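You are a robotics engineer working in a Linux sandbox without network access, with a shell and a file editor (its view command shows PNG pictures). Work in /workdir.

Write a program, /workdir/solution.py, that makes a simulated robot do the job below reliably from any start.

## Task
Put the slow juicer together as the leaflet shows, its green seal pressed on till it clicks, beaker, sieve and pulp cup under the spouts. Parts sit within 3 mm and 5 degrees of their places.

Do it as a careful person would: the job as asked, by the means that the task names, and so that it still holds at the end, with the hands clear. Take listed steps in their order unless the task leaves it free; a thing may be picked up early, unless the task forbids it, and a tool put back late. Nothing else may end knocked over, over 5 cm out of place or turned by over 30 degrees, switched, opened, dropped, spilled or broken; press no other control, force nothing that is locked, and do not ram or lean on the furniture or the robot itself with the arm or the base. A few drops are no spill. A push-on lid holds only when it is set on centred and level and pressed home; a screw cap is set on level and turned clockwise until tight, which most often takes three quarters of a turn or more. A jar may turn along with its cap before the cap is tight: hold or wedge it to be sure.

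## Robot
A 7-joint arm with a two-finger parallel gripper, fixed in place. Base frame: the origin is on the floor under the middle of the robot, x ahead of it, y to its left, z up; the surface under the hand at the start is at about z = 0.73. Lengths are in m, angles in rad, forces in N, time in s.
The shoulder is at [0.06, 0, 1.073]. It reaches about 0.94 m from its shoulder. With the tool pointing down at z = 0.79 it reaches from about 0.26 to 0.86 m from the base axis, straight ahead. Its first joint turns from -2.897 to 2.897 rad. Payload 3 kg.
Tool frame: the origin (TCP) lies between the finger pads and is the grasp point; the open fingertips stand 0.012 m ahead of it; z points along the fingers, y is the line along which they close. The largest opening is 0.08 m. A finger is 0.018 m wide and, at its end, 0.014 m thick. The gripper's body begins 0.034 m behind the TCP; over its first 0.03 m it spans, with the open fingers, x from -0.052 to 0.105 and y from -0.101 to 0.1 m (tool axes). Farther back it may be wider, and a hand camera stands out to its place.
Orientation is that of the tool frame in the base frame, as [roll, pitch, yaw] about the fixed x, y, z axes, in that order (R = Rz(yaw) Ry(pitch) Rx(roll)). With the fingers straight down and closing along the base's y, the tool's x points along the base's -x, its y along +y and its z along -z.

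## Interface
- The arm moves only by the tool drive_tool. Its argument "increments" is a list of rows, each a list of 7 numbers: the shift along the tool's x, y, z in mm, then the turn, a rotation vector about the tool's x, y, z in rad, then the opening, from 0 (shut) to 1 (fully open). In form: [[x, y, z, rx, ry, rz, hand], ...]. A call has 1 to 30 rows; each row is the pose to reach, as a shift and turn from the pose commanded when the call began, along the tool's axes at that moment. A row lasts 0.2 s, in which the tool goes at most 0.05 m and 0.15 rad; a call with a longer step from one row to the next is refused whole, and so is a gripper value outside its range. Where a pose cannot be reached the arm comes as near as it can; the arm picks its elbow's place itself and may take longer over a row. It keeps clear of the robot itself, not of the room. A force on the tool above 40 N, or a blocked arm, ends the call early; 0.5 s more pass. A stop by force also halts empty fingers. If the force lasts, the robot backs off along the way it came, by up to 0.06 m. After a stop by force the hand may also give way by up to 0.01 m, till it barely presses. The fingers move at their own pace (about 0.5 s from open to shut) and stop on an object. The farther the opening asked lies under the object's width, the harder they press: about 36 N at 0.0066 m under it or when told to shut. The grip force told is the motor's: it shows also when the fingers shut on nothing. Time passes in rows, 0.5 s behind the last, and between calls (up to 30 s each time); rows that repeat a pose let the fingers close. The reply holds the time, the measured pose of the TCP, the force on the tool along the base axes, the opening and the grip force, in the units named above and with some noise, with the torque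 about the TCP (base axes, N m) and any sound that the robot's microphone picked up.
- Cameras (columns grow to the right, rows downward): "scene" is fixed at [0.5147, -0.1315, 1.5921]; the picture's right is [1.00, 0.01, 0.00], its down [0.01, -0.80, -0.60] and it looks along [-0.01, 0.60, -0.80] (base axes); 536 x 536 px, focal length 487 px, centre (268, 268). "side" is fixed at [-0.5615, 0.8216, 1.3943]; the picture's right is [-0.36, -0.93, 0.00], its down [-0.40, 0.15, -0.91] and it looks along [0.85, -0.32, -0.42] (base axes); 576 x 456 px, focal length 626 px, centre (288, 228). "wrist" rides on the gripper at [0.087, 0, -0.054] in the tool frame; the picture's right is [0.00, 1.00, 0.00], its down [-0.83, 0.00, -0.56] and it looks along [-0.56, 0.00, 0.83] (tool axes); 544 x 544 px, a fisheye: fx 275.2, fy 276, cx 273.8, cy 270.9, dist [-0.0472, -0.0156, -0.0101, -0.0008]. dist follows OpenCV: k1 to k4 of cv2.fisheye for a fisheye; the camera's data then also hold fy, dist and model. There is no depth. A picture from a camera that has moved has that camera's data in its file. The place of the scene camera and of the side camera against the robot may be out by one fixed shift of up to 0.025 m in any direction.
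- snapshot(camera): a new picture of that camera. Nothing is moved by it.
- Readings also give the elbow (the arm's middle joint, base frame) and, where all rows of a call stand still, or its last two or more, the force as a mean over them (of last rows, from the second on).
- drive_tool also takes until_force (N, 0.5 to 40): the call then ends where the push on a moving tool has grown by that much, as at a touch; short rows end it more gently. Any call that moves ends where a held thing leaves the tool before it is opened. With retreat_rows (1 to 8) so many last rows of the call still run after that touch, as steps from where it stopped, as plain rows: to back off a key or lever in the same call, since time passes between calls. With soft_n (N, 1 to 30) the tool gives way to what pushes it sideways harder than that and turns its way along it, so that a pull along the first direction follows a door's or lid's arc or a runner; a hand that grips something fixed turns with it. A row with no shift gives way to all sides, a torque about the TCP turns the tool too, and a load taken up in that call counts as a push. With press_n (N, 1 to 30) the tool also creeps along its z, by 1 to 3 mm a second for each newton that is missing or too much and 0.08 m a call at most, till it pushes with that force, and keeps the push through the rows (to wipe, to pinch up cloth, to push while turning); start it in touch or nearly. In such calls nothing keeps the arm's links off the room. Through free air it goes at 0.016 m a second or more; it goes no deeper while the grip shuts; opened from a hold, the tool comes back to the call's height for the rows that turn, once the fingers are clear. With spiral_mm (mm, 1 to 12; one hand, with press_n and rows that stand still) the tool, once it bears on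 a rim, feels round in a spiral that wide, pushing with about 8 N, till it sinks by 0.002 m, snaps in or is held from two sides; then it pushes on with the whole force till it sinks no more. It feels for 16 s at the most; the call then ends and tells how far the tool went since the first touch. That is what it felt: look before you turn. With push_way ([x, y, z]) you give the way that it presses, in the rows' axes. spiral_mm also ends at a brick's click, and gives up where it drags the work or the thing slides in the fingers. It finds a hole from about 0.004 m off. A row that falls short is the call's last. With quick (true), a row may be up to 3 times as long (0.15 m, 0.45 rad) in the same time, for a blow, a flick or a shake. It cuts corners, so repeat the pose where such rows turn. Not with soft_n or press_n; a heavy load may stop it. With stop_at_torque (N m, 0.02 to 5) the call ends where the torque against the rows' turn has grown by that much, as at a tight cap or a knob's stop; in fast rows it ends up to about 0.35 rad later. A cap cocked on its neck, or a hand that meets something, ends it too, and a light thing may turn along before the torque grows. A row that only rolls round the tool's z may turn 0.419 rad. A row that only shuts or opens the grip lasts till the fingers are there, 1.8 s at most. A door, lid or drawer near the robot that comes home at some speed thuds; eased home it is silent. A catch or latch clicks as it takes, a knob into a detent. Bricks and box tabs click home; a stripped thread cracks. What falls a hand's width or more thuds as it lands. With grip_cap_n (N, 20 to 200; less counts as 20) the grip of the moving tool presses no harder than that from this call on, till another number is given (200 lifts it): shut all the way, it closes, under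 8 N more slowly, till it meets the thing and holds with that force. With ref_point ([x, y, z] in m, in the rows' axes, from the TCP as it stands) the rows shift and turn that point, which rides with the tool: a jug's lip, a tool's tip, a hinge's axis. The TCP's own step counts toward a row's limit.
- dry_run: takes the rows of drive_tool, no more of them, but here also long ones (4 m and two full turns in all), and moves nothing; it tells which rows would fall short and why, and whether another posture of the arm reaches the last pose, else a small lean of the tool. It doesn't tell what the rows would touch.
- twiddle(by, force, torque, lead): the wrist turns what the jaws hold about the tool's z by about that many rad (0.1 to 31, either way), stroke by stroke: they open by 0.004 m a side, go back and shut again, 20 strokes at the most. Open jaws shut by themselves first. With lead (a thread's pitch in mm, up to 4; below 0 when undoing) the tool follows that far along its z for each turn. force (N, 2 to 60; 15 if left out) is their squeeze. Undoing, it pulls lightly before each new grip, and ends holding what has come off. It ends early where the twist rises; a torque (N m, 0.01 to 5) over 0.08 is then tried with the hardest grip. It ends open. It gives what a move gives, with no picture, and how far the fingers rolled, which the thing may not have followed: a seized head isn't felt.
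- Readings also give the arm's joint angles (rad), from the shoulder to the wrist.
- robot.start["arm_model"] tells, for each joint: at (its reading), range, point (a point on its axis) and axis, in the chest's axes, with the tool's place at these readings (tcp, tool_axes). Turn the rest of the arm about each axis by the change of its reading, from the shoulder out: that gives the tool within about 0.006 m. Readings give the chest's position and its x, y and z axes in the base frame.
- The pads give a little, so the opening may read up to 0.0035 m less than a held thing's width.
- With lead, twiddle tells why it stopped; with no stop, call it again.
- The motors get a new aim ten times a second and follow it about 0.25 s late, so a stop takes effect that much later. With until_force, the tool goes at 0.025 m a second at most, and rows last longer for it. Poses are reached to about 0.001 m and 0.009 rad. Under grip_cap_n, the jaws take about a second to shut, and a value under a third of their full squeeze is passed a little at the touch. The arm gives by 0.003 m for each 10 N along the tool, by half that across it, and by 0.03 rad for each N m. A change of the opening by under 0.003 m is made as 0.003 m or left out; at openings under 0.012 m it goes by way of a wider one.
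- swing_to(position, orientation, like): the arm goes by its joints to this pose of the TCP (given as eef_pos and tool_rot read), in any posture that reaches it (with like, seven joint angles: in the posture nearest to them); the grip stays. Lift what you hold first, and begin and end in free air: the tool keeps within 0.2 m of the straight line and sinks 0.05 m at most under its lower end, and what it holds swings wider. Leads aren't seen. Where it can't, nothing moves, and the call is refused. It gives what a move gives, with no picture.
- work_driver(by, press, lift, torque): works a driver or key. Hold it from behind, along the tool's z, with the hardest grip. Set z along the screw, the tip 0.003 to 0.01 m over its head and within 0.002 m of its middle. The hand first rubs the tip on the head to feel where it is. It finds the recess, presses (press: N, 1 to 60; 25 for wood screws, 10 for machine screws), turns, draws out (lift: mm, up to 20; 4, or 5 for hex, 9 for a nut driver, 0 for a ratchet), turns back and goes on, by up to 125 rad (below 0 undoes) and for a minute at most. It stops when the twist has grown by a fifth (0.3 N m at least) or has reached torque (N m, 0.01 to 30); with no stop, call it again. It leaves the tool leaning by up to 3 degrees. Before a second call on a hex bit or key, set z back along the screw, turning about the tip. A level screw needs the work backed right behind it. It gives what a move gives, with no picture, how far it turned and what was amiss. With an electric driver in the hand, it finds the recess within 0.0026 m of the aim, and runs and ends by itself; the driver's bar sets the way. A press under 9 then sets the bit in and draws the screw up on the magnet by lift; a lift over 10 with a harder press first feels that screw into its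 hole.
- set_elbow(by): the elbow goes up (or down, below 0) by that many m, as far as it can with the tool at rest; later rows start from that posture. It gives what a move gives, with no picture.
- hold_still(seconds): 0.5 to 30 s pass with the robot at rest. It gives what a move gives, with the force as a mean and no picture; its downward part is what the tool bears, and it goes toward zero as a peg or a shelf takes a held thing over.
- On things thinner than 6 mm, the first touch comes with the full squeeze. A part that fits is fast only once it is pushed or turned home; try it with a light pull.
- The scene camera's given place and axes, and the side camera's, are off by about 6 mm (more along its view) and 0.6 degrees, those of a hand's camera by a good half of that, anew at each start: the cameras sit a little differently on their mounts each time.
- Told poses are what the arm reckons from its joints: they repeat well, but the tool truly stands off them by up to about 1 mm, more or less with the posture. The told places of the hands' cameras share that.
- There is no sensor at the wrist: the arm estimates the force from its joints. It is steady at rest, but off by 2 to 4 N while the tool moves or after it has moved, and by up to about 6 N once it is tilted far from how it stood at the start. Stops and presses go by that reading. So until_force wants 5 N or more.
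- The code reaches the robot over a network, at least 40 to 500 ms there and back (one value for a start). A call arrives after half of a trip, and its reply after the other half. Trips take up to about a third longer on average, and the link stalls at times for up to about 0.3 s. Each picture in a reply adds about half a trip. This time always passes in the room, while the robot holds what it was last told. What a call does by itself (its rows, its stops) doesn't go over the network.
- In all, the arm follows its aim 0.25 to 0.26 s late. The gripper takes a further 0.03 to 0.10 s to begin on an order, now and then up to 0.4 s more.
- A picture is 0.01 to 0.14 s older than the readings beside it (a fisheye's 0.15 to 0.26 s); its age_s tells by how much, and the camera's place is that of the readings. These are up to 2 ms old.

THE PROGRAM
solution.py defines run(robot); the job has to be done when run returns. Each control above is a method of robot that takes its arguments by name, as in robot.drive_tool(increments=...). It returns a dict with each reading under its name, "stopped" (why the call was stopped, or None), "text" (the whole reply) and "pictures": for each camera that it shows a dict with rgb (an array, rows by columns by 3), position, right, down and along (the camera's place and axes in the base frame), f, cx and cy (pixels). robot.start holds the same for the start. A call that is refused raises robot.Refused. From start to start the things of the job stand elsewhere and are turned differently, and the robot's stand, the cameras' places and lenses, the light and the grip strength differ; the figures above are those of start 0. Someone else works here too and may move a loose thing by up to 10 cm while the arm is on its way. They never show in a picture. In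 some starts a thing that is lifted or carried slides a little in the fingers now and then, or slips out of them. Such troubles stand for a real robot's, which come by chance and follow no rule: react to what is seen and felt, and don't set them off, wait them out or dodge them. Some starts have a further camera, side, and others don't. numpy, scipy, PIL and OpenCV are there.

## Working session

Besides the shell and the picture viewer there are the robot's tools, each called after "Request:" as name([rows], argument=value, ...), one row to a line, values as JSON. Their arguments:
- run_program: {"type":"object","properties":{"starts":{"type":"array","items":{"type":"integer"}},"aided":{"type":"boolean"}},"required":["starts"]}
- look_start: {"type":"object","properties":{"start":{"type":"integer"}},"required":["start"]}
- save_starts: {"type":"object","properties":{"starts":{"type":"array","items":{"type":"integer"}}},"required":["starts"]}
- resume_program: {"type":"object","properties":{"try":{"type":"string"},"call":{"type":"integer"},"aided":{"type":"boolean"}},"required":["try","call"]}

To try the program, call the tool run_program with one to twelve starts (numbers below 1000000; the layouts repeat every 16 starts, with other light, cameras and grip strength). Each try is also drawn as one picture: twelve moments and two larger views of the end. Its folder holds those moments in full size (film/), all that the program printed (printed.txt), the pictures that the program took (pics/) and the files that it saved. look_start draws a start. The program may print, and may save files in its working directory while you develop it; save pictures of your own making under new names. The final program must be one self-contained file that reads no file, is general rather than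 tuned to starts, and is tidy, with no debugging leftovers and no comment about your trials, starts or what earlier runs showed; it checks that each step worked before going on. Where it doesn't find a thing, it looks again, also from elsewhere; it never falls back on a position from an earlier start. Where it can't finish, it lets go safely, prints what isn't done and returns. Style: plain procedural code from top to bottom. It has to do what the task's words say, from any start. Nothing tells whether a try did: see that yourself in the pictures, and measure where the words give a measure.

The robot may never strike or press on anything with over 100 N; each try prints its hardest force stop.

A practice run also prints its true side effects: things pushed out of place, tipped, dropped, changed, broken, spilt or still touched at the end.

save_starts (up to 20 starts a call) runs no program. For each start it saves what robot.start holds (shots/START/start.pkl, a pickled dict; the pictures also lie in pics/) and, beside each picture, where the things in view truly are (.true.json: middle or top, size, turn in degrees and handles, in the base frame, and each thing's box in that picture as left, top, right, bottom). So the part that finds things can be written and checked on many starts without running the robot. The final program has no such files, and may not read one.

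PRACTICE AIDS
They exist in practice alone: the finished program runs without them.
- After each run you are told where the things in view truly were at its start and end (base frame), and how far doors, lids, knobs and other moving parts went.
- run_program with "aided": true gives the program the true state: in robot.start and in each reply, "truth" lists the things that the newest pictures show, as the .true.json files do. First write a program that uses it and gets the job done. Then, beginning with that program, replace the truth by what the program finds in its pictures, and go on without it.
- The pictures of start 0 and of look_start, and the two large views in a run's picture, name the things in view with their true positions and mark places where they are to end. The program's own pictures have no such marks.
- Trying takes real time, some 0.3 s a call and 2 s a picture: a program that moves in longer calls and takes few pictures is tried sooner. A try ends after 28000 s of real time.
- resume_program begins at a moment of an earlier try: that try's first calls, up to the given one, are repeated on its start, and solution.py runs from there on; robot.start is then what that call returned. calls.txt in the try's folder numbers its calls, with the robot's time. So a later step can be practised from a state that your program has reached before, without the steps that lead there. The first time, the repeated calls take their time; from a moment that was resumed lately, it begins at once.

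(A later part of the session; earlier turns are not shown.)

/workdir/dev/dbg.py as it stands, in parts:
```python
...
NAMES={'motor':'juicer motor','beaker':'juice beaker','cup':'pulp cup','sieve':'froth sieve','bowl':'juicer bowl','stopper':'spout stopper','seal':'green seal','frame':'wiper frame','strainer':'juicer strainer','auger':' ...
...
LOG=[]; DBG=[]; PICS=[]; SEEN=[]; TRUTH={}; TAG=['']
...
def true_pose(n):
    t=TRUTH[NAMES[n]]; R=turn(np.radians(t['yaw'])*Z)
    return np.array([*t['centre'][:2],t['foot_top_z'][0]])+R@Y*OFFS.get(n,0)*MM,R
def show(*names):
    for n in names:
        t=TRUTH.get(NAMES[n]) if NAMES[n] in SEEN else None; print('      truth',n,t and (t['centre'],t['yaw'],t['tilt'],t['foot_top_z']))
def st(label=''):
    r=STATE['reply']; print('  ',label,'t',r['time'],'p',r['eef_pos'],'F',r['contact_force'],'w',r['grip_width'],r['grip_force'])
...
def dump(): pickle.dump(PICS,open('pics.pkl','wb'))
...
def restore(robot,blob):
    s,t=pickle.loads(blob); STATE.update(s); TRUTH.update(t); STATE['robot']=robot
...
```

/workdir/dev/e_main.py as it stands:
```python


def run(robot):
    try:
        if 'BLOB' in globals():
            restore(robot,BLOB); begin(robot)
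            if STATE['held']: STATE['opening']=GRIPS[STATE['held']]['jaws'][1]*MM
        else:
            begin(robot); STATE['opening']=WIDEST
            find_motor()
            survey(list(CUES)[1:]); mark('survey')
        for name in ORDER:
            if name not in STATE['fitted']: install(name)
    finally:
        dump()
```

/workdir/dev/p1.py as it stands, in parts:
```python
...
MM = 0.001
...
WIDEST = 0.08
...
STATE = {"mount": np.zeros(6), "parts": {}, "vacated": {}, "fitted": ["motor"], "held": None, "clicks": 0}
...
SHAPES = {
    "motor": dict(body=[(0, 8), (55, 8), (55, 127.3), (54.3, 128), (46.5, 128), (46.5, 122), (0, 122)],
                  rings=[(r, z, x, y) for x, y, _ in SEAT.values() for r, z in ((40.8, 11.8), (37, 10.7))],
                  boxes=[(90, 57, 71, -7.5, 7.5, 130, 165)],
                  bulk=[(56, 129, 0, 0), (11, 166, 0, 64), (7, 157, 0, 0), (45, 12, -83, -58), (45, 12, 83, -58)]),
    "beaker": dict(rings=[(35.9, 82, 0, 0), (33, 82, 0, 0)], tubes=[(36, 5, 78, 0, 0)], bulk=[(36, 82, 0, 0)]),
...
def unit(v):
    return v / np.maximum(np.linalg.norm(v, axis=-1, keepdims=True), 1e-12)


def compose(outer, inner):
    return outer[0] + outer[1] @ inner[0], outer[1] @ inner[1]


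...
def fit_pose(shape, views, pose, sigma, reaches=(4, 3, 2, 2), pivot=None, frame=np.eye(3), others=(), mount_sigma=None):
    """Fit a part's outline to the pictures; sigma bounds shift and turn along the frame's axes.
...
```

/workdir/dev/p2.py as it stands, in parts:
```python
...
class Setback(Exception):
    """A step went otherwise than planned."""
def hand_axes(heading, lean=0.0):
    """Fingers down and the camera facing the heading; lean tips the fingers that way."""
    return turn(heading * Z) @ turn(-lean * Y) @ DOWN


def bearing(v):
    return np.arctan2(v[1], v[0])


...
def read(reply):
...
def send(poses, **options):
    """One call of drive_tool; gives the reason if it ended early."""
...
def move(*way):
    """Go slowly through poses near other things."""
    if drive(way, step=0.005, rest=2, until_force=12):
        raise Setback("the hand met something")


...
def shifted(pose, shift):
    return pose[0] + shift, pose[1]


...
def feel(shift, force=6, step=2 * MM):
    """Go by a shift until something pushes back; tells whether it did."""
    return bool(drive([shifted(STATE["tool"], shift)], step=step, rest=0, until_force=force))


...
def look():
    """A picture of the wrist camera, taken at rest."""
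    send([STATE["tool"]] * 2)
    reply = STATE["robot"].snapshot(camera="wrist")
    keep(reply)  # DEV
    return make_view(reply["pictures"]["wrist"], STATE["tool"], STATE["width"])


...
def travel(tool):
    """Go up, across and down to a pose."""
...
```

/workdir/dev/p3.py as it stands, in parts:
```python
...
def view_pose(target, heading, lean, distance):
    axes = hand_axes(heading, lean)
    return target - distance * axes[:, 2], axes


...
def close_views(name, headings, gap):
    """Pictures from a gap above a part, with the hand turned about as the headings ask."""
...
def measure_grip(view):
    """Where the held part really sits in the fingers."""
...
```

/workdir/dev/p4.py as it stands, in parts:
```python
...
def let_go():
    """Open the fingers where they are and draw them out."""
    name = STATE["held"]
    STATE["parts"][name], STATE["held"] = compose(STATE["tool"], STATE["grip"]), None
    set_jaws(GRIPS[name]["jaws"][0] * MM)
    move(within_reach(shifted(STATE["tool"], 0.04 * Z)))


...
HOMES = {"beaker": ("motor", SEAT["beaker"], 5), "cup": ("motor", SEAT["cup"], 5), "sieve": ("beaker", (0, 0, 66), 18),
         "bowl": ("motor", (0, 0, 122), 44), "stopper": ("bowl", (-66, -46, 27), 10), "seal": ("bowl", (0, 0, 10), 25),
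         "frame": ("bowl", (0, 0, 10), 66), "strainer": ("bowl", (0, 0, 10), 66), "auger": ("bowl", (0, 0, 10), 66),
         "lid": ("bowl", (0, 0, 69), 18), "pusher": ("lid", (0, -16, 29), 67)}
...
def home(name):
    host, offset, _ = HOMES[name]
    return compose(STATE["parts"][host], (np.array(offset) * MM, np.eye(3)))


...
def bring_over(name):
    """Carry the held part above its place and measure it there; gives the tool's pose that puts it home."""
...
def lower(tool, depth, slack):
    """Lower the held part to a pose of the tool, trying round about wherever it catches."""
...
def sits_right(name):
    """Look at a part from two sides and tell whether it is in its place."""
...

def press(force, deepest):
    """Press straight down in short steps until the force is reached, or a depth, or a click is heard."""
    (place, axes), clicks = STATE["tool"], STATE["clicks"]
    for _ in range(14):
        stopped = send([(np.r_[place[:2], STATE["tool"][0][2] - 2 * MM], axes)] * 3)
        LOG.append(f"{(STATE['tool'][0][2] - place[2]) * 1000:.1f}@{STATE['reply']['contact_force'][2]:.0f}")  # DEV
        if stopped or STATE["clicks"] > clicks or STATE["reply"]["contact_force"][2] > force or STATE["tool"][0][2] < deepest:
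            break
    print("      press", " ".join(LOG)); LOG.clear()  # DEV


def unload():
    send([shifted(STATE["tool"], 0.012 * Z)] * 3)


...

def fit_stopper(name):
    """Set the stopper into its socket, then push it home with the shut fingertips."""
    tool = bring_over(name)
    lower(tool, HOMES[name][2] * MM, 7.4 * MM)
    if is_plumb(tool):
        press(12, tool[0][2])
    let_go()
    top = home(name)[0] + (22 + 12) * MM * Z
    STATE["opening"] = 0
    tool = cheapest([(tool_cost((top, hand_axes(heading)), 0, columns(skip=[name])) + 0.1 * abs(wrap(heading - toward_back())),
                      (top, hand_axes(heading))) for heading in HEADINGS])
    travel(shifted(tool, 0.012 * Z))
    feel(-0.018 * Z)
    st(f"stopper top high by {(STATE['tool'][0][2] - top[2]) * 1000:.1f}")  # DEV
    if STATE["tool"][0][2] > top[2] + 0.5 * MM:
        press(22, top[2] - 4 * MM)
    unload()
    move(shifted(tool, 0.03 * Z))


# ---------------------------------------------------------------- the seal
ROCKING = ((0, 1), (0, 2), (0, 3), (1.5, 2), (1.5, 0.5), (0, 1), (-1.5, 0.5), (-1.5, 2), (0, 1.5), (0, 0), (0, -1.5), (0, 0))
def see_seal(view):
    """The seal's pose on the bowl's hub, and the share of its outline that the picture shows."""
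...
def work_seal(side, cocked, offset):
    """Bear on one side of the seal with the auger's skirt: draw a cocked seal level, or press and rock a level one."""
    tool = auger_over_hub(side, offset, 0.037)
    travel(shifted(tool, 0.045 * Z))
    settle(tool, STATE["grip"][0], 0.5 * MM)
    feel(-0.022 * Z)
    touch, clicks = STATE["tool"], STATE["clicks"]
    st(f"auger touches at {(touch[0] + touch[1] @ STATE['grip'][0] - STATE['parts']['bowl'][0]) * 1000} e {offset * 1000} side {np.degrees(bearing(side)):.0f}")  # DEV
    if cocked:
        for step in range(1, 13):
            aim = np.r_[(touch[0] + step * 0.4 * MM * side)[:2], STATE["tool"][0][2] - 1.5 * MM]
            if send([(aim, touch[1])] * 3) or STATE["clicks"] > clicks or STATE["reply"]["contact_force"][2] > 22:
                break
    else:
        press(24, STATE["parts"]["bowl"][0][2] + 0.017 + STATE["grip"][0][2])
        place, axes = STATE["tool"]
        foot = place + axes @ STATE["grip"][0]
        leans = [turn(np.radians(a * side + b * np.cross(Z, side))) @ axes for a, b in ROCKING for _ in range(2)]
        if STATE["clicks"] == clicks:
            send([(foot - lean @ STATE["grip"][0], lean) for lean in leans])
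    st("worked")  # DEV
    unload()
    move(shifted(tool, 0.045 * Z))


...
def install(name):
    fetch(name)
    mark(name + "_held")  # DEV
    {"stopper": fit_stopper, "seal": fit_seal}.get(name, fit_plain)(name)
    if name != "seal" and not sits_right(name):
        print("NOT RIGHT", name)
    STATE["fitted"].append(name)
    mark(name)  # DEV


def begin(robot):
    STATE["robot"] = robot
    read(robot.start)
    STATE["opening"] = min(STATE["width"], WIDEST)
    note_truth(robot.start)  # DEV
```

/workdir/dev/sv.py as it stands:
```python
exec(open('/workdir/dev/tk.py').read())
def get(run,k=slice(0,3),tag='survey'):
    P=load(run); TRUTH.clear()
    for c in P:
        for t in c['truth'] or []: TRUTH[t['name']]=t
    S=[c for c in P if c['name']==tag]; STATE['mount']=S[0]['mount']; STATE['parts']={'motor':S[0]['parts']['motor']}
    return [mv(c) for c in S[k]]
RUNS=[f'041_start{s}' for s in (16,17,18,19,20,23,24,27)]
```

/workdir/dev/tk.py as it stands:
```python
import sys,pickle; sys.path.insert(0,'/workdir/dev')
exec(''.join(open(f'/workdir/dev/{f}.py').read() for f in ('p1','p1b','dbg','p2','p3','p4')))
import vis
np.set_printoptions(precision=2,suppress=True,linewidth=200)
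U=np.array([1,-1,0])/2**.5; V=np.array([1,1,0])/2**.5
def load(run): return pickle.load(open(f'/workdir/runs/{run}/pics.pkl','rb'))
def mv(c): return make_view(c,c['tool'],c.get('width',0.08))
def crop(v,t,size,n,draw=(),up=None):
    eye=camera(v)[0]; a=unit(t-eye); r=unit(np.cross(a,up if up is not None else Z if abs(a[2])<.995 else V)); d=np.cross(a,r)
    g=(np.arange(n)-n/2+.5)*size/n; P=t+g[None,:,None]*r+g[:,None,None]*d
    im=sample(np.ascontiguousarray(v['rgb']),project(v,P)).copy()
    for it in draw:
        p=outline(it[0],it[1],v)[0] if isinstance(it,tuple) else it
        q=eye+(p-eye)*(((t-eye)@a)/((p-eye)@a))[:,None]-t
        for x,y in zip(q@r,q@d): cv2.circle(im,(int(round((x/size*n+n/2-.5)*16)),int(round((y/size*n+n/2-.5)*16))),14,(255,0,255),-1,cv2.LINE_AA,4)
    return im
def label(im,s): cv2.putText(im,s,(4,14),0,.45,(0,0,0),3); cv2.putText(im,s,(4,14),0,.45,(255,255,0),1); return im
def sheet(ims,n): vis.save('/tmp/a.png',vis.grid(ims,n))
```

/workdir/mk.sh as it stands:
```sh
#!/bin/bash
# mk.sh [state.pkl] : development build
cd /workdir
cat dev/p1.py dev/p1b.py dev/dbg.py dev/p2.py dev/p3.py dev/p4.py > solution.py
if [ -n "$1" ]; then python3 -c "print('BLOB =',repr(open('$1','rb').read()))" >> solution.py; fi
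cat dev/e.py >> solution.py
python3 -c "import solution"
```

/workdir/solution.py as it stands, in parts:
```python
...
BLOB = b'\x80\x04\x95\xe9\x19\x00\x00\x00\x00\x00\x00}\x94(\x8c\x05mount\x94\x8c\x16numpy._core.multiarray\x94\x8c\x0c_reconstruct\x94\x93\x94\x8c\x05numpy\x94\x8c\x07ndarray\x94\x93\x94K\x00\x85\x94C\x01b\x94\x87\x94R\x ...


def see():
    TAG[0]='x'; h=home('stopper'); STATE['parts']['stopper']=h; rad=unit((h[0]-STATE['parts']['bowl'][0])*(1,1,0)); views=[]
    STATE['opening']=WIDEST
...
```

View /tmp/a.png

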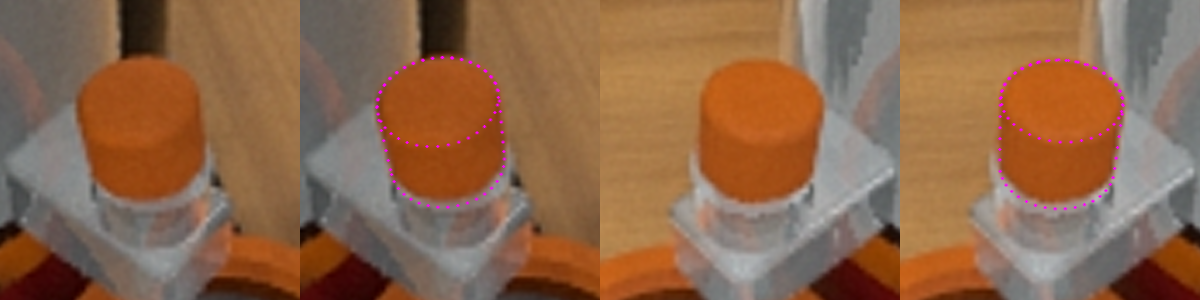

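```bash
cd /workdir; cat > dev/e.py <<'E'

HEAD=dict(body=[(0,8),(8.8,8),(8.8,20.6),(7.5,22),(0,22)])
def see():
    TAG[0]='x'; h=home('stopper'); STATE['parts']['stopper']=h; rad=unit((h[0]-STATE['parts']['bowl'][0])*(1,1,0)); views=[]
    STATE['opening']=WIDEST
    for a in (-50,50):
        travel(view_pose(h[0]+.022*Z,bearing(-rad)+np.radians(a),0,.05)); views.append(look())
    f=fit_pose(HEAD,views,h,(.003,.003,.002,.3,.3,0),(6,4,3,2,2,2),h[0]+.015*Z)
    F=np.array([rad,np.cross(Z,rad),Z]); print('  SEE foot(rad,tan,z)',(F@(f[0][0]-h[0])*1000).round(1),'lean',np.degrees(F@f[0][1][:,2])[:2].round(1),round(f[1],2)); show('stopper','bowl')
    return f[0],rad
def thumb(p,rad,drag,force):
    STATE['opening']=0
    tool=(p[0]+p[1][:,2]*.022+.012*Z,hand_axes(bearing(-rad)))
    travel(shifted(tool,.008*Z)); feel(-.014*Z); T=STATE['tool']; st('touch %.1f'%((T[0]-tool[0])[2]*1000))
    for k in range(1,11):
        F=STATE['reply']['contact_force']
        aim=np.r_[(T[0]+drag*min(1,k/6))[:2],STATE['tool'][0][2]-(.002 if F[2]<force else 0)]
        send([(aim,T[1])]*3); F=np.array(STATE['reply']['contact_force']); d=STATE['tool'][0]-T[0]
        print(f"[{d@rad*1000:.1f} {d[2]*1000:.1f} F {F@rad:.0f} {F[2]:.0f}]",end=' ')
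        if k>=6 and F[2]>force: break
    print(); unload(); move(shifted(tool,.03*Z))
def run(robot):
    try:
        restore(robot,BLOB); begin(robot)
        p,rad=see()
        for i in range(2):
            thumb(p,rad,rad*.0023-p[1][:,2]*(1,1,0)*.018,18)
            p,rad=see()
    finally:
        dump()
E
./mk.sh runs/044_start13/state_stopper.pkl
```

```text
(no output)
```

Request:
resume_program(try="044_start13", call=243, aided=true)

```text
start 13: the program ran to its end; ended at 528 s after 47 calls; force stops 0; side effects: none; picture: runs/046_start13/film.png
truly, at the start (base frame, m): juicer motor middle [0.427, 0.357, 0.812], turned -45.0 degrees; juicer bowl middle [0.147, 0.486, 0.774], turned -45.0 degrees; wiper frame middle [0.207, 0.606, 0.762], turned -45.0 degrees; juicer strainer middle [0.322, 0.54, 0.765], turned -45.0 degrees; auger middle [0.581, 0.021, 0.771], turned -45.0 degrees; chute lid middle [0.5, 0.123, 0.781], turned -45.0 degrees; fruit pusher middle [0.713, 0.153, 0.773], turned -172.0 degrees; spout stopper middle [0.181, 0.346, 0.745], turned 173.0 degrees; juice beaker middle [0.568, 0.224, 0.775], turned -45.0 degrees; pulp cup middle [0.646, 0.093, 0.775], turned -147.0 degrees; froth sieve middle [0.67, 0.27, 0.747], turned 41.0 degrees; green seal middle [0.346, 0.717, 0.734], turned 33.0 degrees; left draining tray middle [0.224, 0.532, 0.736], turned -45.0 degrees; right draining tray middle [0.603, 0.153, 0.736], turned -45.0 degrees; juicer leaflet middle [0.761, 0.651, 1.033], turned -46.0 degrees
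truly, at the end (base frame, m): juicer motor middle [0.428, 0.357, 0.812], turned -45.0 degrees; juicer bowl middle [0.44, 0.369, 0.892], turned -45.0 degrees; wiper frame middle [0.207, 0.606, 0.762], turned -45.0 degrees; juicer strainer middle [0.322, 0.54, 0.765], turned -45.0 degrees; auger middle [0.581, 0.02, 0.771], turned -45.0 degrees; chute lid middle [0.5, 0.123, 0.781], turned -45.0 degrees; fruit pusher middle [0.713, 0.153, 0.773], turned -172.0 degrees; spout stopper middle [0.357, 0.38, 0.89], turned 141.0 degrees; juice beaker middle [0.338, 0.384, 0.779], turned -90.0 degrees; pulp cup middle [0.456, 0.267, 0.779], turned -111.0 degrees; froth sieve middle [0.339, 0.384, 0.817], turned -19.0 degrees; green seal middle [0.346, 0.717, 0.734], turned 33.0 degrees; left draining tray middle [0.224, 0.532, 0.736], turned -45.0 degrees; right draining tray middle [0.603, 0.153, 0.736], turned -45.0 degrees
  SEE foot(rad,tan,z) [-0.   0.4  1.2] lean [-6.4 -1.8] 0.9
      truth stopper ([0.359, 0.381, 0.891], 139.0, 8, [0.879, 0.904])
      truth bowl ([0.441, 0.369, 0.892], -45.0, 0, [0.852, 0.932])
   touch 2.0 t 465.8 p [0.3605, 0.3803, 0.9154] F [0.1, -1.9, 2.1] w 0.0 24.4
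[0.7 -0.8 F 1 4] [1.8 -2.2 F 1 4] [2.1 -2.7 F 1 6] [2.9 -3.6 F 4 12] [3.2 -3.8 F 4 14] [3.3 -3.9 F 1 17] [3.6 -4.0 F 0 23] 
  SEE foot(rad,tan,z) [ 0.1  1.1 -0.2] lean [0.3 1.1] 0.94
      truth stopper ([0.357, 0.38, 0.89], 140.0, 1, [0.879, 0.901])
      truth bowl ([0.44, 0.369, 0.892], -45.0, 0, [0.852, 0.932])
   touch 1.0 t 501.6 p [0.3579, 0.3796, 0.9131] F [-0.2, 0.4, 1.1] w 0.0 24.7
[0.7 -1.0 F 1 3] [0.7 -1.2 F 1 6] [1.1 -1.5 F 3 11] [1.0 -1.6 F 1 14] [1.1 -1.6 F 1 19] [1.1 -1.6 F -0 20] 
  SEE foot(rad,tan,z) [0.5 1.5 0.2] lean [-0.2 -0.3] 0.93
      truth stopper ([0.357, 0.38, 0.89], 141.0, 1, [0.879, 0.901])
      truth bowl ([0.44, 0.369, 0.892], -45.0, 0, [0.852, 0.932])
```

```bash
cd /workdir; python3 - <<'E'
s=open('/workdir/dev/p4.py').read()
a=s.index('def press('); b=s.index('def unload')
s=s[:a]+'''def press(force, deepest=0.0, drift=np.zeros(3), steps=1):
    """Press down in short steps, drifting sideways over so many of them, until the force, a depth or a click."""
    (place, axes), clicks = STATE["tool"], STATE["clicks"]
    for step in range(1, 16):
        sink = 2 * MM * (STATE["reply"]["contact_force"][2] < force)
        aim = np.r_[(place + drift * min(1, step / steps))[:2], STATE["tool"][0][2] - sink]
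        stopped = send([(aim, axes)] * 3)
        LOG.append(f"{(STATE['tool'][0][2] - place[2]) * 1000:.1f}@{STATE['reply']['contact_force'][2]:.0f}")  # DEV
        if stopped or STATE["clicks"] > clicks or STATE["tool"][0][2] < deepest:
            break
        if step >= steps and STATE["reply"]["contact_force"][2] > force:
            break
    print("      press", " ".join(LOG)); LOG.clear()  # DEV


'''+s[b:]
a=s.index('def fit_stopper('); b=s.index('# ---------------------------------------------------------------- the seal')
s=s[:a]+'''# ---------------------------------------------------------------- the stopper
STOPPER_HEAD = dict(body=[(0, 8), (8.8, 8), (8.8, 20.6), (7.5, 22), (0, 22)])
BOWL_GIVE = 2.3 * MM  # so far the socket moves outward as the bowl tips under a push


def outward():
    return unit((home("stopper")[0] - STATE["parts"]["bowl"][0]) * (1, 1, 0))


def see_stopper():
    """Measure the stopper in its socket from two sides."""
    TAG[0] = "see stopper"  # DEV
    STATE["opening"], STATE["parts"]["stopper"] = WIDEST, home("stopper")
    views = close_views("stopper", bearing(-outward()) + np.radians([-50, 50]), 0.05)
    pose, support = fit_pose(STOPPER_HEAD, views, home("stopper"), (0.003, 0.003, 0.002, 0.3, 0.3, 0), (8, 6, 4, 3, 2, 2),
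                             home("stopper")[0] + 15 * MM * Z)
    print("   stopper", ((pose[0] - home("stopper")[0]) * 1000).round(1), "lean", np.degrees(pose[1][:2, 2]).round(1), round(support, 2)); show("stopper")  # DEV
    if support < 0.55:
        raise Setback("it is not in its socket")
    return pose


def push_stopper_home():
    """Press the stopper with the shut fingertips, drawing it upright, until it sits."""
    for attempt in range(5):
        place, axes = see_stopper()
        if attempt and place[2] < home("stopper")[0][2] + 1.2 * MM and axes[2, 2] > np.cos(np.radians(2.5)):
            return
        tool = place + 22 * MM * axes[:, 2] + 12 * MM * Z, hand_axes(bearing(-outward()))
        STATE["opening"] = 0
        travel(shifted(tool, 8 * MM * Z))
        feel(-14 * MM * Z)
        press(18 + 3 * attempt, drift=BOWL_GIVE / 2 * outward() - 0.02 * axes[:, 2], steps=6)
        unload()
    raise Setback("it does not go home")


def fit_stopper(name):
    tool = bring_over(name)
    lower(tool, HOMES[name][2] * MM, 8 * MM)
    press(12, tool[0][2] - 2 * MM, BOWL_GIVE * outward(), 4)
    let_go()
    push_stopper_home()


'''+s[b:]
a=s.index('        for step in range(1, 13):'); b=s.index('    else:\n        press(24')
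s=s[:a]+'''        press(14, drift=5 * MM * side, steps=12)
'''+s[b:]
s=s.replace('''    if name != "seal" and not sits_right(name):''','''    if name not in ("seal", "stopper") and not sits_right(name):''')
open('/workdir/dev/p4.py','w').write(s)
E
sed "s/^        for name in ORDER:/        push_stopper_home()\n&/" dev/e_main.py > dev/e.py; ./mk.sh runs/044_start13/state_stopper.pkl
```

```text
(no output)
```

Request:
resume_program(try="044_start13", call=243, aided=true)

```text
start 13: the program ran to its end; ended at 963 s after 285 calls; force stops 0; side effects: none; picture: runs/047_start13/film.png
truly, at the start (base frame, m): juicer motor middle [0.427, 0.357, 0.812], turned -45.0 degrees; juicer bowl middle [0.147, 0.486, 0.774], turned -45.0 degrees; wiper frame middle [0.207, 0.606, 0.762], turned -45.0 degrees; juicer strainer middle [0.322, 0.54, 0.765], turned -45.0 degrees; auger middle [0.581, 0.021, 0.771], turned -45.0 degrees; chute lid middle [0.5, 0.123, 0.781], turned -45.0 degrees; fruit pusher middle [0.713, 0.153, 0.773], turned -172.0 degrees; spout stopper middle [0.181, 0.346, 0.745], turned 173.0 degrees; juice beaker middle [0.568, 0.224, 0.775], turned -45.0 degrees; pulp cup middle [0.646, 0.093, 0.775], turned -147.0 degrees; froth sieve middle [0.67, 0.27, 0.747], turned 41.0 degrees; green seal middle [0.346, 0.717, 0.734], turned 33.0 degrees; left draining tray middle [0.224, 0.532, 0.736], turned -45.0 degrees; right draining tray middle [0.603, 0.153, 0.736], turned -45.0 degrees; juicer leaflet middle [0.761, 0.651, 1.033], turned -46.0 degrees
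truly, at the end (base frame, m): juicer motor middle [0.428, 0.357, 0.812], turned -45.0 degrees; juicer bowl middle [0.441, 0.369, 0.892], turned -45.0 degrees; wiper frame middle [0.438, 0.367, 0.89], turned -49.0 degrees; juicer strainer middle [0.437, 0.366, 0.893], turned -50.0 degrees; auger middle [0.437, 0.366, 0.9], turned 67.0 degrees; chute lid middle [0.442, 0.37, 0.968], turned -44.0 degrees; fruit pusher middle [0.427, 0.355, 0.989], turned -175.0 degrees; spout stopper middle [0.359, 0.379, 0.89], turned 141.0 degrees; juice beaker middle [0.338, 0.384, 0.779], turned -90.0 degrees; pulp cup middle [0.456, 0.267, 0.779], turned -111.0 degrees; froth sieve middle [0.339, 0.384, 0.817], turned -19.0 degrees; green seal middle [0.438, 0.366, 0.867], turned 20.0 degrees; right draining tray middle [0.603, 0.153, 0.736], turned -45.0 degrees; left draining tray middle [0.224, 0.532, 0.736], turned -45.0 degrees; juicer leaflet middle [0.761, 0.651, 1.033], turned -46.0 degrees
truly, parts that move: coffee mill drawer slides from 0 (shut) to 70 (open) mm: -0 at the start, -0 to -0 on the way, -0 at the end
5
   grip frame [-1.4 -0.4 59.1] moved [-0.8 -0.7  0.8] [-0.  -1.   0.1] 0.63
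   down frame [0. 0. 0.]: high by 0.2 t 760.2 p [0.4371, 0.3654, 0.9207] F [-0.5, -0.4, -0.3] w 0.0651 0.0
   inspect frame [0.5 0.9 0.1] [ 0.5 -0.6  0. ] 0.6
      truth frame ([0.437, 0.366, 0.89], -50.0, 0, [0.862, 0.918])
MARK frame 769.4
   take strainer [50.  0.] err [ 0.4 -1.  -0.2] [(0.79, 0.8)]
         err [ 0.4 -1.  -0.2] [0.79, 0.79]
   gripped strainer t 791.6 p [0.3219, 0.5393, 0.7993] F [0.5, 0.0, 0.5] w 0.0505 0.1
MARK strainer_held 794.1
   grip strainer [ 0.2 -0.6 65.3] moved [-0.1 -0.1 -0.1] [-0.  -0.3  0. ] 0.69
   down strainer [0. 0. 0.]: high by 1.4 t 809.5 p [0.4367, 0.3655, 0.928] F [0.7, -0.9, 1.2] w 0.0505 0.0
   inspect strainer [ 0.6 -0.   1. ] [-0.3  0.1  0. ] 0.83
      truth strainer ([0.438, 0.366, 0.893], -49.0, 0, [0.862, 0.924])
MARK strainer 818.5
   take auger [10.  0.] err [ 3.8  1.3 -0.1] [(0.62, 0.44)]
         err [ 0.  -0.4  0. ] [0.48, 0.42]
   gripped auger t 838.3 p [0.5811, 0.0206, 0.807] F [-0.4, -1.8, -0.2] w 0.0195 31.0
MARK auger_held 840.8
   grip auger [ 2.7 -0.9 73.4] moved [ 2.3 -0.9  0.4] [ 0.5  1.3 -0.1] 0.58
   down auger [0. 0. 0.]: high by 1.1 t 860.1 p [0.4378, 0.3654, 0.9359] F [0.5, 0.1, 1.2] w 0.0192 31.3
   inspect auger [ 0.8 -0.1  0.4] [-0.3 -0.1 -0. ] 0.65
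      truth auger ([0.437, 0.366, 0.9], 69.0, 0, [0.862, 0.937])
MARK auger 868.7
   take lid [40.  0.] err [-0.5 -0.7 -0.5] 0.2d [(0.63, 0.69), (0.51, 0.3), (0.43, 0.38)]
         err [-0.6 -0.7 -0.3] 0.2d [0.67, 0.69]
   gripped lid t 887.5 p [0.484, 0.1069, 0.8195] F [1.5, -0.8, -0.3] w 0.0418 30.8
MARK lid_held 890.0
   grip lid [-16.6   0.1  85.5] moved [-0.1 -0.8 -0.2] [ 0.1 -0.2 -0. ] 0.61
   down lid [0. 0. 0.]: high by 0.2 t 900.5 p [0.426, 0.3543, 1.0061] F [-0.3, -1.2, 0.8] w 0.0418 31.2
   inspect lid [ 1.9  0.7 -0.4] [ 0.1 -0.  -0.4] 0.64
      truth lid ([0.443, 0.37, 0.968], -45.0, 0, [0.921, 1.016])
MARK lid 919.3
   take pusher [50.  0.] err [-0.4 -1.6 -0.2] [(0.66, 0.61)]
         err [-0.5 -1.7 -0.1] [0.61, 0.61]
   gripped pusher t 937.5 p [0.7123, 0.1516, 0.8119] F [0.1, -0.2, -0.7] w 0.0428 31.4
MARK pusher_held 940.0
   grip pusher [-1.  -0.2 78.6] moved [-1.  -0.2  0.6] [ 0.  -0.4 -0. ] 0.6
   down pusher [0. 0. 0.]: high by -0.0 t 954.0 p [0.4277, 0.3548, 1.0279] F [0.4, 0.0, 0.2] w 0.0428 31.4
   inspect pusher [ 0.6 -0.4 -0.7] [-0.6 -1.1  0. ] 0.63
      truth pusher ([0.427, 0.355, 0.989], -175.0, 0, [0.95, 1.028])
MARK pusher 962.5
```

```bash
cd /workdir; cut -c1-200 runs/047_start13/printed.txt | head -60
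```

```text
   stopper [ 1.  -0.4  0.9] lean [ 2.8 -0.5] 0.96
      truth stopper ([0.359, 0.381, 0.891], 139.0, 8, [0.879, 0.904])
      press -0.5@5 -1.9@6 -2.3@10 -3.2@13 -3.5@18 -3.6@23
   stopper [ 1.5 -1.3  0.2] lean [-2.2  0.1] 0.94
      truth stopper ([0.359, 0.38, 0.89], 140.0, 2, [0.879, 0.902])
   take seal [40.  0.] err [-1.  -1.  -0.1] [(0.85, 0.89)]
         err [-1. -1. -0.] [0.88, 0.88]
   gripped seal t 502.1 p [0.3449, 0.716, 0.7464] F [0.6, -0.1, -0.4] w 0.0313 0.4
MARK seal_held 504.6
   grip seal [ 2.7 -0.5 16.7] moved [ 2.8 -0.4  0.3] [ 0.4  1.1 -0.1] 0.49
   seal down t 520.0 p [0.4394, 0.3673, 0.8935] F [2.4, -0.3, 1.6] w 0.0325 5.7
   take auger [10.  0.] err [ 4.9  1.8 -0.1] [(0.6, 0.47)]
         err [-0.8 -0.4 -0. ] [0.6, 0.47]
   gripped auger t 547.0 p [0.5803, 0.0198, 0.8071] F [0.3, -0.1, 1.1] w 0.0195 31.1
   grip auger [ 2.6 -0.9 72.6] moved [ 2.6 -0.8 -0.5] [ 0.5  2.  -0.1] 0.54
   seal [-0.2 -0.3 18.1] tilt 23.2 high 77.0 0.52
      truth seal ([0.442, 0.368, 0.877], 18.0, 11, [0.869, 0.885])
   auger touches at [ -2.4976 -11.4711  32.4029] e 12.0 side 77 t 576.5 p [0.4321, 0.354, 0.9563] F [0.9, -2.0, 1.8] w 0.0192 30.7
      press -0.2@4 -0.9@6 -1.3@11 -5.7@3 -6.5@8 -11.0@2 -11.0@6 -11.1@9 -11.8@12 -11.8@16 -11.8@16 -11.8@16
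   worked t 592.1 p [0.4335, 0.3579, 0.9445] F [1.9, -3.2, 15.5] w 0.0189 30.8
   grip auger [ 3.5 -0.1 73.3] moved [0.9 0.8 0.7] [-0.4  0.7  0.1] 0.59
   seal [-0.3 -1.1 15.3] tilt 19.1 high 153.0 0.93
      truth seal ([0.437, 0.365, 0.868], 15.0, 0, [0.864, 0.873])
   auger touches at [10.2144 -5.9567 21.8636] e 12.0 side 153 t 614.3 p [0.449, 0.363, 0.9465] F [0.7, -2.8, 1.4] w 0.0189 30.7
      press 0.0@5 0.1@8 0.1@11 0.1@15 -2.1@10 -2.1@14 -2.2@19 -2.2@19 -2.2@19 -2.2@19 -2.2@18 -2.2@17
   worked t 629.9 p [0.4456, 0.3651, 0.9443] F [2.4, -4.3, 17.2] w 0.0189 30.8
   grip auger [ 4.2 -0.6 73.2] moved [ 0.6 -0.4 -0.1] [ 0.1  0.5 -0.1] 0.58
   seal [ 0.1 -0.5 14.2] tilt 17.7 high 55.0 0.93
      truth seal ([0.437, 0.366, 0.868], 18.0, 0, [0.864, 0.873])
   auger touches at [ -5.5689 -10.0253  22.2119] e 12.0 side 55 t 653.2 p [0.4277, 0.3575, 0.9467] F [2.8, -0.6, 1.2] w 0.0189 30.9
      press -0.1@4 -0.4@7 -0.4@8 -0.6@15 -0.6@13 -0.5@20 -0.7@20 -2.5@14 -2.5@14 -2.5@14 -2.4@13 -2.4@18
   worked t 668.7 p [0.4306, 0.3612, 0.9443] F [6.0, 1.2, 17.7] w 0.0192 30.6
      heard snap 670.0
   grip auger [ 3.9 -0.2 73.2] moved [-0.3  0.4  0. ] [-0.2 -0.2  0. ] 0.58
   seal [-0.5 -0.7 14.5] tilt 20.2 high 143.0 0.96
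      truth seal ([0.437, 0.366, 0.867], 20.0, 0, [0.863, 0.872])
   inspect bowl [-0.  -0.4 -0.1] [0.3 0.1 0.6] 0.59
      truth bowl ([0.44, 0.368, 0.892], -45.0, 0, [0.852, 0.932])
MARK seal 712.3
   take frame [50.  0.] err [-0.  -1.1 -0.7] [(0.7, 0.61)]
         err [-0.1 -1.2 -0.4] [0.63, 0.6]
   gripped frame t 737.0 p [0.2068, 0.6044, 0.7919] F [1.6, 0.0, -1.0] w 0.0651 0.0
MARK frame_held 739.5
   grip frame [-1.4 -0.4 59.1] moved [-0.8 -0.7  0.8] [-0.  -1.   0.1] 0.63
   down frame [0. 0. 0.]: high by 0.2 t 760.2 p [0.4371, 0.3654, 0.9207] F [-0.5, -0.4, -0.3] w 0.0651 0.0
   inspect frame [0.5 0.9 0.1] [ 0.5 -0.6  0. ] 0.6
      truth frame ([0.437, 0.366, 0.89], -50.0, 0, [0.862, 0.918])
MARK frame 769.4
   take strainer [50.  0.] err [ 0.4 -1.  -0.2] [(0.79, 0.8)]
         err [ 0.4 -1.  -0.2] [0.79, 0.79]
   gripped strainer t 791.6 p [0.3219, 0.5393, 0.7993] F [0.5, 0.0, 0.5] w 0.0505 0.1
MARK strainer_held 794.1
   grip strainer [ 0.2 -0.6 65.3] moved [-0.1 -0.1 -0.1] [-0.  -0.3  0. ] 0.69
   down strainer [0. 0. 0.]: high by 1.4 t 809.5 p [0.4367, 0.3655, 0.928] F [0.7, -0.9, 1.2] w 0.0505 0.0
   inspect strainer [ 0.6 -0.   1. ] [-0.3  0.1  0. ] 0.83
      truth strainer ([0.438, 0.366, 0.893], -49.0, 0, [0.862, 0.924])
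MARK strainer 818.5
   take auger [10.  0.] err [ 3.8  1.3 -0.1] [(0.62, 0.44)]
         err [ 0.  -0.4  0. ] [0.48, 0.42]
   gripped auger t 838.3 p [0.5811, 0.0206, 0.807] F [-0.4, -1.8, -0.2] w 0.0195 31.0
```

```bash
cd /workdir; cat > /tmp/t10.py <<'E'
exec(open('/workdir/dev/sv.py').read())
ims=[]
P=load('047_start13')
print([(i,c['name']) for i,c in enumerate(P)][:16])
for c in P:
    STATE['mount']=c['mount']; STATE['parts']=dict(c['parts']); v=mv(c); STATE['held']=c['held']; STATE['tool']=c['tool']; STATE['width']=c['width']; STATE['grip']=c['grip']
    SEEN.clear()
    if c['name']=='put seal':
        g=compose(c['tool'],c['grip']); ims+=[crop(v,g[0],.06,300),crop(v,g[0],.06,300,[(SHAPES['seal'],g)])]
        measure_grip(v); g=compose(c['tool'],(STATE['grip'][0],np.diag([1,.92,1])@STATE['grip'][1])); ims+=[crop(v,g[0],.06,300,[(SHAPES['seal'],g)])]
        ims+=[cv2.resize(c['rgb'],(300,300))]
    if c['name']=='see seal' and len(ims)<12:
        B=STATE['parts']['bowl']; p,s=see_seal(v)
        g=compose(c['tool'],c['grip']); a=crop(v,g[0]+.04*Z,.12,300,[(SHAPES['auger'],g)]); measure_grip(v); g=compose(c['tool'],STATE['grip'])
        ims+=[crop(v,B[0]+.02*Z,.06,300),crop(v,B[0]+.02*Z,.06,300,[(SHAPES['seal'],p)]),a,crop(v,g[0]+.04*Z,.12,300,[(SHAPES['auger'],g)])]
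sheet(ims,4)
E
python3 /tmp/t10.py
```

```text
[(0, 'see stopper'), (1, 'see stopper'), (2, 'see stopper'), (3, 'see stopper'), (4, 'locate seal'), (5, 'take seal'), (6, 'put seal'), (7, 'locate auger'), (8, 'take auger'), (9, 'see seal'), (10, 'see seal'), (11, 'see seal'), (12, 'see seal'), (13, 'inspect bowl'), (14, 'inspect bowl'), (15, 'locate frame')]
   grip seal [ 2.7 -0.5 16.7] moved [ 2.8 -0.4  0.3] [ 0.4  1.1 -0.1] 0.49
   seal [-0.2 -0.3 18.1] tilt 23.2 high 77.0 0.52
      truth seal None
   grip auger [ 2.6 -0.9 72.6] moved [ 2.6 -0.8 -0.5] [ 0.5  2.  -0.1] 0.54
   seal [-0.3 -1.1 15.3] tilt 19.1 high 153.0 0.93
      truth seal None
   grip auger [ 3.5 -0.1 73.3] moved [0.9 0.8 0.7] [-0.4  0.7  0.1] 0.59
```

View /tmp/a.png

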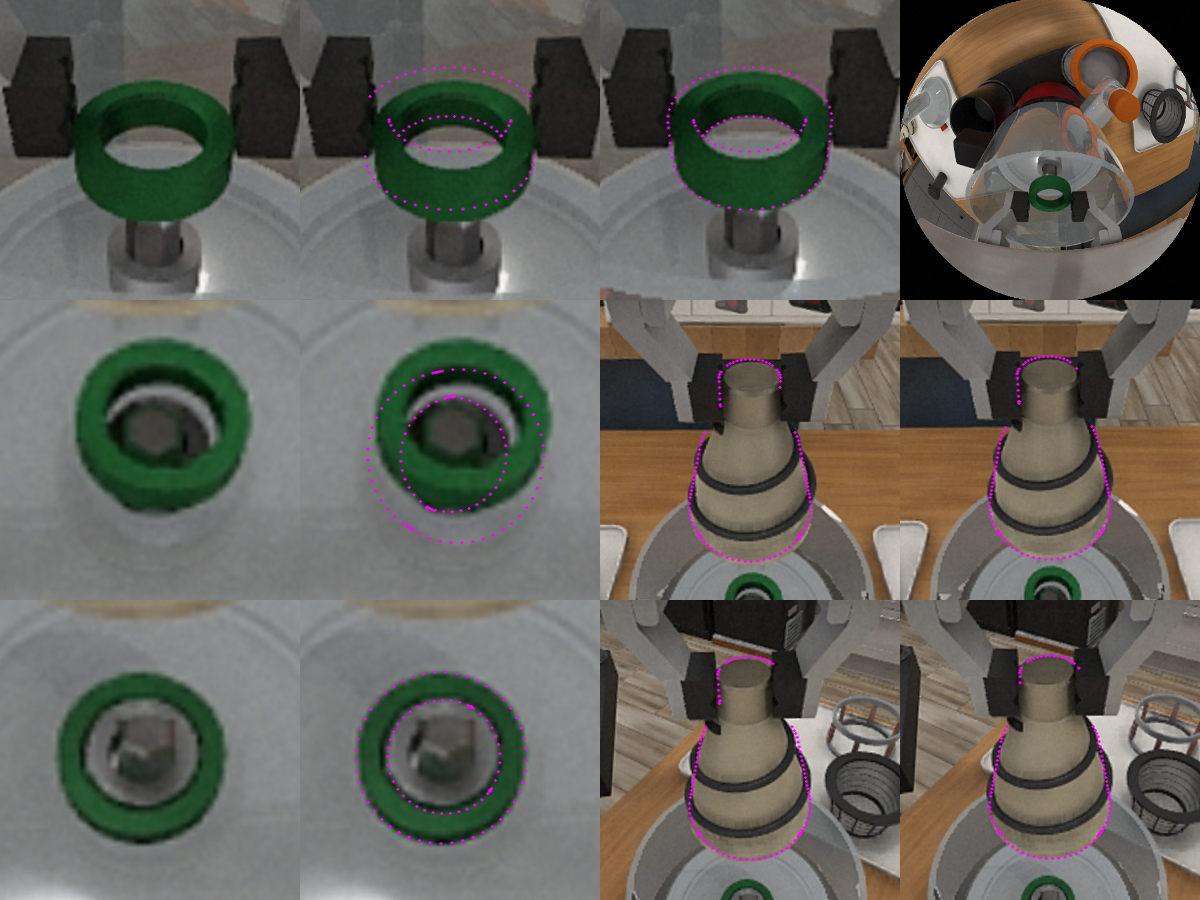

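```bash
cd /workdir; cat > /tmp/t11.py <<'E'
exec(open('/workdir/dev/sv.py').read())
import glob,os
for r in sorted(os.listdir('/workdir/runs')):
    if not os.path.exists(f'/workdir/runs/{r}/pics.pkl') or int(r[:3])<int(sys.argv[1]): continue
    for c in load(r):
        n=c.get('held')
        if n in sys.argv[2:] and c.get('grip') is not None:
            TRUTH.clear()
            for t in c['truth'] or []: TRUTH[t['name']]=t
            if NAMES[n] not in TRUTH: continue
            t=TRUTH[NAMES[n]]; tool=c['tool']; STATE.update(mount=c['mount'],held=n,tool=tool,width=c['width'],grip=c['grip'])
            print(r[:3],c['name'],'true',((true_pose(n)[0]-tool[0])@tool[1]*1000).round(1),'tilt',t['tilt'],'w',c['width'],end=' ')
            measure_grip(mv(c))
E
python3 /tmp/t11.py 16 seal auger
```

```text
016 seal true [ 0.1  2.8 48.3] tilt 0 w 0.0319    grip seal [ 0.1  0.7 18.5] moved [ 0.3 -0.2  0. ] [ 0.2 -0.6  0. ] 0.12
016 seal true [-183.8  316.4  215.8] tilt 0 w 0.0319    grip seal [-1.9  0.8 18.4] moved [-1.6 -0.1 -0.1] [ 0.1 -0.8  0. ] 0.11
018 seal true [-0.2 -0.2 16.6] tilt 0 w 0.0313    grip seal [-0.2 -0.8 16.8] moved [-0.3 -1.3  0.1] [ 1.1 -1.6 -0.2] 0.73
018 seal true [-0.9  0.3 16.9] tilt 1 w 0.0313    grip seal [-0.4 -0.5 17.1] moved [ 0.1 -0.6  0.1] [ 0.4 -0.8 -0.2] 0.77
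018 seal true [-0.4 -0.1 17. ] tilt 1 w 0.0313    grip seal [-2.  -0.4 18.2] moved [ 0.2 -0.4 -0.1] [ 0.2 -0.9  0.1] 0.7
019 drop true [-0.4 -0.4 16.9] tilt 0 w 0.0332    grip seal [-3.6 -0.2 19.4] moved [-0.   0.1 -0. ] [-0.1 -0.3 -0.1] 0.31
022 auger true [-0.8  0.  74.1] tilt 0 w 0.0195    grip auger [ 1.5 -0.7 73.9] moved [ 1.7 -0.4  1. ] [0.  0.9 0. ] 0.65
023 press true [-0.4  0.1 75.1] tilt 1 w 0.0192    grip auger [ 2.8 -0.1 70.7] moved [ 3.   0.2 -2.3] [-0.1  2.9  0. ] 0.51
023 press true [ 1.9 -0.7 75.2] tilt 4 w 0.0192    grip auger [-2.1 -1.2 71.3] moved [-1.9 -0.9 -1.6] [ 0.7 -1.   0. ] 0.46
023 press true [ 0.2 -0.7 74.3] tilt 2 w 0.0192    grip auger [ 3.5 -1.9 72.5] moved [ 3.7 -1.6 -0.4] [ 1.   2.6 -0.1] 0.7
024 auger true [-0.8  0.2 73.5] tilt 2 w 0.0195    grip auger [ 2.6 -1.4 72.5] moved [ 2.  -1.  -0.6] [ 0.7  1.7 -0.1] 0.62
024 auger true [-0.  -0.2 73.5] tilt 2 w 0.0195    grip auger [ 2.5 -1.6 72.4] moved [ 1.9 -1.2 -0.7] [ 0.7  1.6 -0.1] 0.61
024 auger true [-0.2  0.2 73.6] tilt 0 w 0.0195    grip auger [ 1.6 -0.9 72.9] moved [ 1.  -0.5 -0.2] [ 0.2  0.8 -0. ] 0.56
025 press true [-0.3 -0.7 74.6] tilt 0 w 0.0192    grip auger [ 3.8 -0.2 70.7] moved [ 4.   0.1 -2.2] [-0.   3.6 -0. ] 0.53
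025 press true [-0.4 -0.6 74.5] tilt 0 w 0.0192    grip auger [ 3.3 -0.2 71.7] moved [ 3.4  0.1 -1.2] [-0.1  2.8  0. ] 0.56
025 press true [-0.9 -0.9 74.9] tilt 1 w 0.0192    grip auger [ 1.9 -1.8 74.1] moved [ 2.  -1.5  1.2] [ 0.8  1.2 -0. ] 0.67
025 press true [-0.2 -0.5 73.5] tilt 1 w 0.0192    grip auger [ 1.7 -2.  72.1] moved [ 1.9 -1.7 -0.8] [ 1.1  1.4 -0.1] 0.65
025 press true [ 0.  -0.7 73.5] tilt 1 w 0.0192    grip auger [ 2.  -2.3 72.2] moved [ 2.2 -2.  -0.7] [ 1.3  1.6 -0.1] 0.65
025 press true [-0.6 -0.1 73.3] tilt 2 w 0.0192    grip auger [ 2.3 -2.3 72.2] moved [ 2.5 -2.  -0.8] [ 1.3  1.9 -0.1] 0.64
025 press true [-1.2 -0.9 73.3] tilt 2 w 0.0192    grip auger [ 2.3 -2.3 72.2] moved [ 2.4 -2.  -0.8] [ 1.2  1.9 -0.1] 0.63
025 press true [-0.9 -0.2 73.5] tilt 1 w 0.0192    grip auger [ 1.9 -1.9 72.1] moved [ 2.  -1.6 -0.8] [ 1.   1.6 -0.1] 0.62
026 cocked true [-0.1  0.3 74.7] tilt 0 w 0.0195    grip auger [ 2.1  1.2 74.2] moved [2.  1.  1.4] [-0.6  1.   0. ] 0.57
026 cocked true [-0.7  0.3 74.3] tilt 1 w 0.0195    grip auger [ 0.8  2.2 74.1] moved [ 0.3  1.2 -0.4] [-0.7  0.5  0. ] 0.62
027 cocked true [-0.6  0.9 74.1] tilt 1 w 0.0195    grip auger [ 1.2  2.3 74. ] moved [ 0.7  1.3 -0.6] [-0.7  0.9  0.1] 0.6
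028  true [-0.9  0.9 74.2] tilt 2 w 0.0195    grip auger [ 0.7  2.6 72.7] moved [ 0.2  1.5 -1.8] [-1.   0.7  0.1] 0.69
029  true [ 0.9  0.  72.8] tilt 1 w 0.0192    grip auger [ 2.1  1.8 72.6] moved [ 1.6  0.7 -2. ] [-0.4  1.7  0.1] 0.65
030  true [ 0.5 -0.  72.6] tilt 1 w 0.0195    grip auger [ 1.1  1.6 72.3] moved [ 1.3  1.9 -0.7] [-1.   1.2  0. ] 0.58
031  true [-0.7  0.2 72.1] tilt 0 w 0.0195    grip auger [-0.   0.2 72.4] moved [-0.5 -0.8 -2.2] [ 0.6  0.2 -0. ] 0.63
040 put auger true [ 2.  -0.2 72.3] tilt 0 w 0.0195    grip auger [ 5.  -0.7 72.6] moved [ 3.6 -1.  -0.1] [ 0.5  2.3 -0.2] 0.63
047 put seal true [-1.4  0.3 19.7] tilt 0 w 0.0313    grip seal [ 2.7 -0.5 16.7] moved [ 2.8 -0.4  0.3] [ 0.4  1.1 -0.1] 0.49
047 see seal true [-0.3 -0.5 72.9] tilt 0 w 0.0195    grip auger [ 2.6 -0.9 72.6] moved [ 2.6 -0.8 -0.5] [ 0.5  2.  -0.1] 0.54
047 see seal true [ 0.8 -0.9 73.5] tilt 1 w 0.0189    grip auger [ 3.5 -0.1 73.3] moved [0.9 0.8 0.7] [-0.4  0.7  0.1] 0.59
047 see seal true [ 0.1  0.  73.2] tilt 1 w 0.0189    grip auger [ 4.2 -0.6 73.2] moved [ 0.6 -0.4 -0.1] [ 0.1  0.5 -0.1] 0.58
047 see seal true [ 0.8 -0.6 73.1] tilt 1 w 0.0189    grip auger [ 3.9 -0.2 73.2] moved [-0.3  0.4  0. ] [-0.2 -0.2  0. ] 0.58
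047 put auger true [ 0.2  0.2 73.1] tilt 0 w 0.0195    grip auger [ 2.7 -0.9 73.4] moved [ 2.3 -0.9  0.4] [ 0.5  1.3 -0.1] 0.58
```

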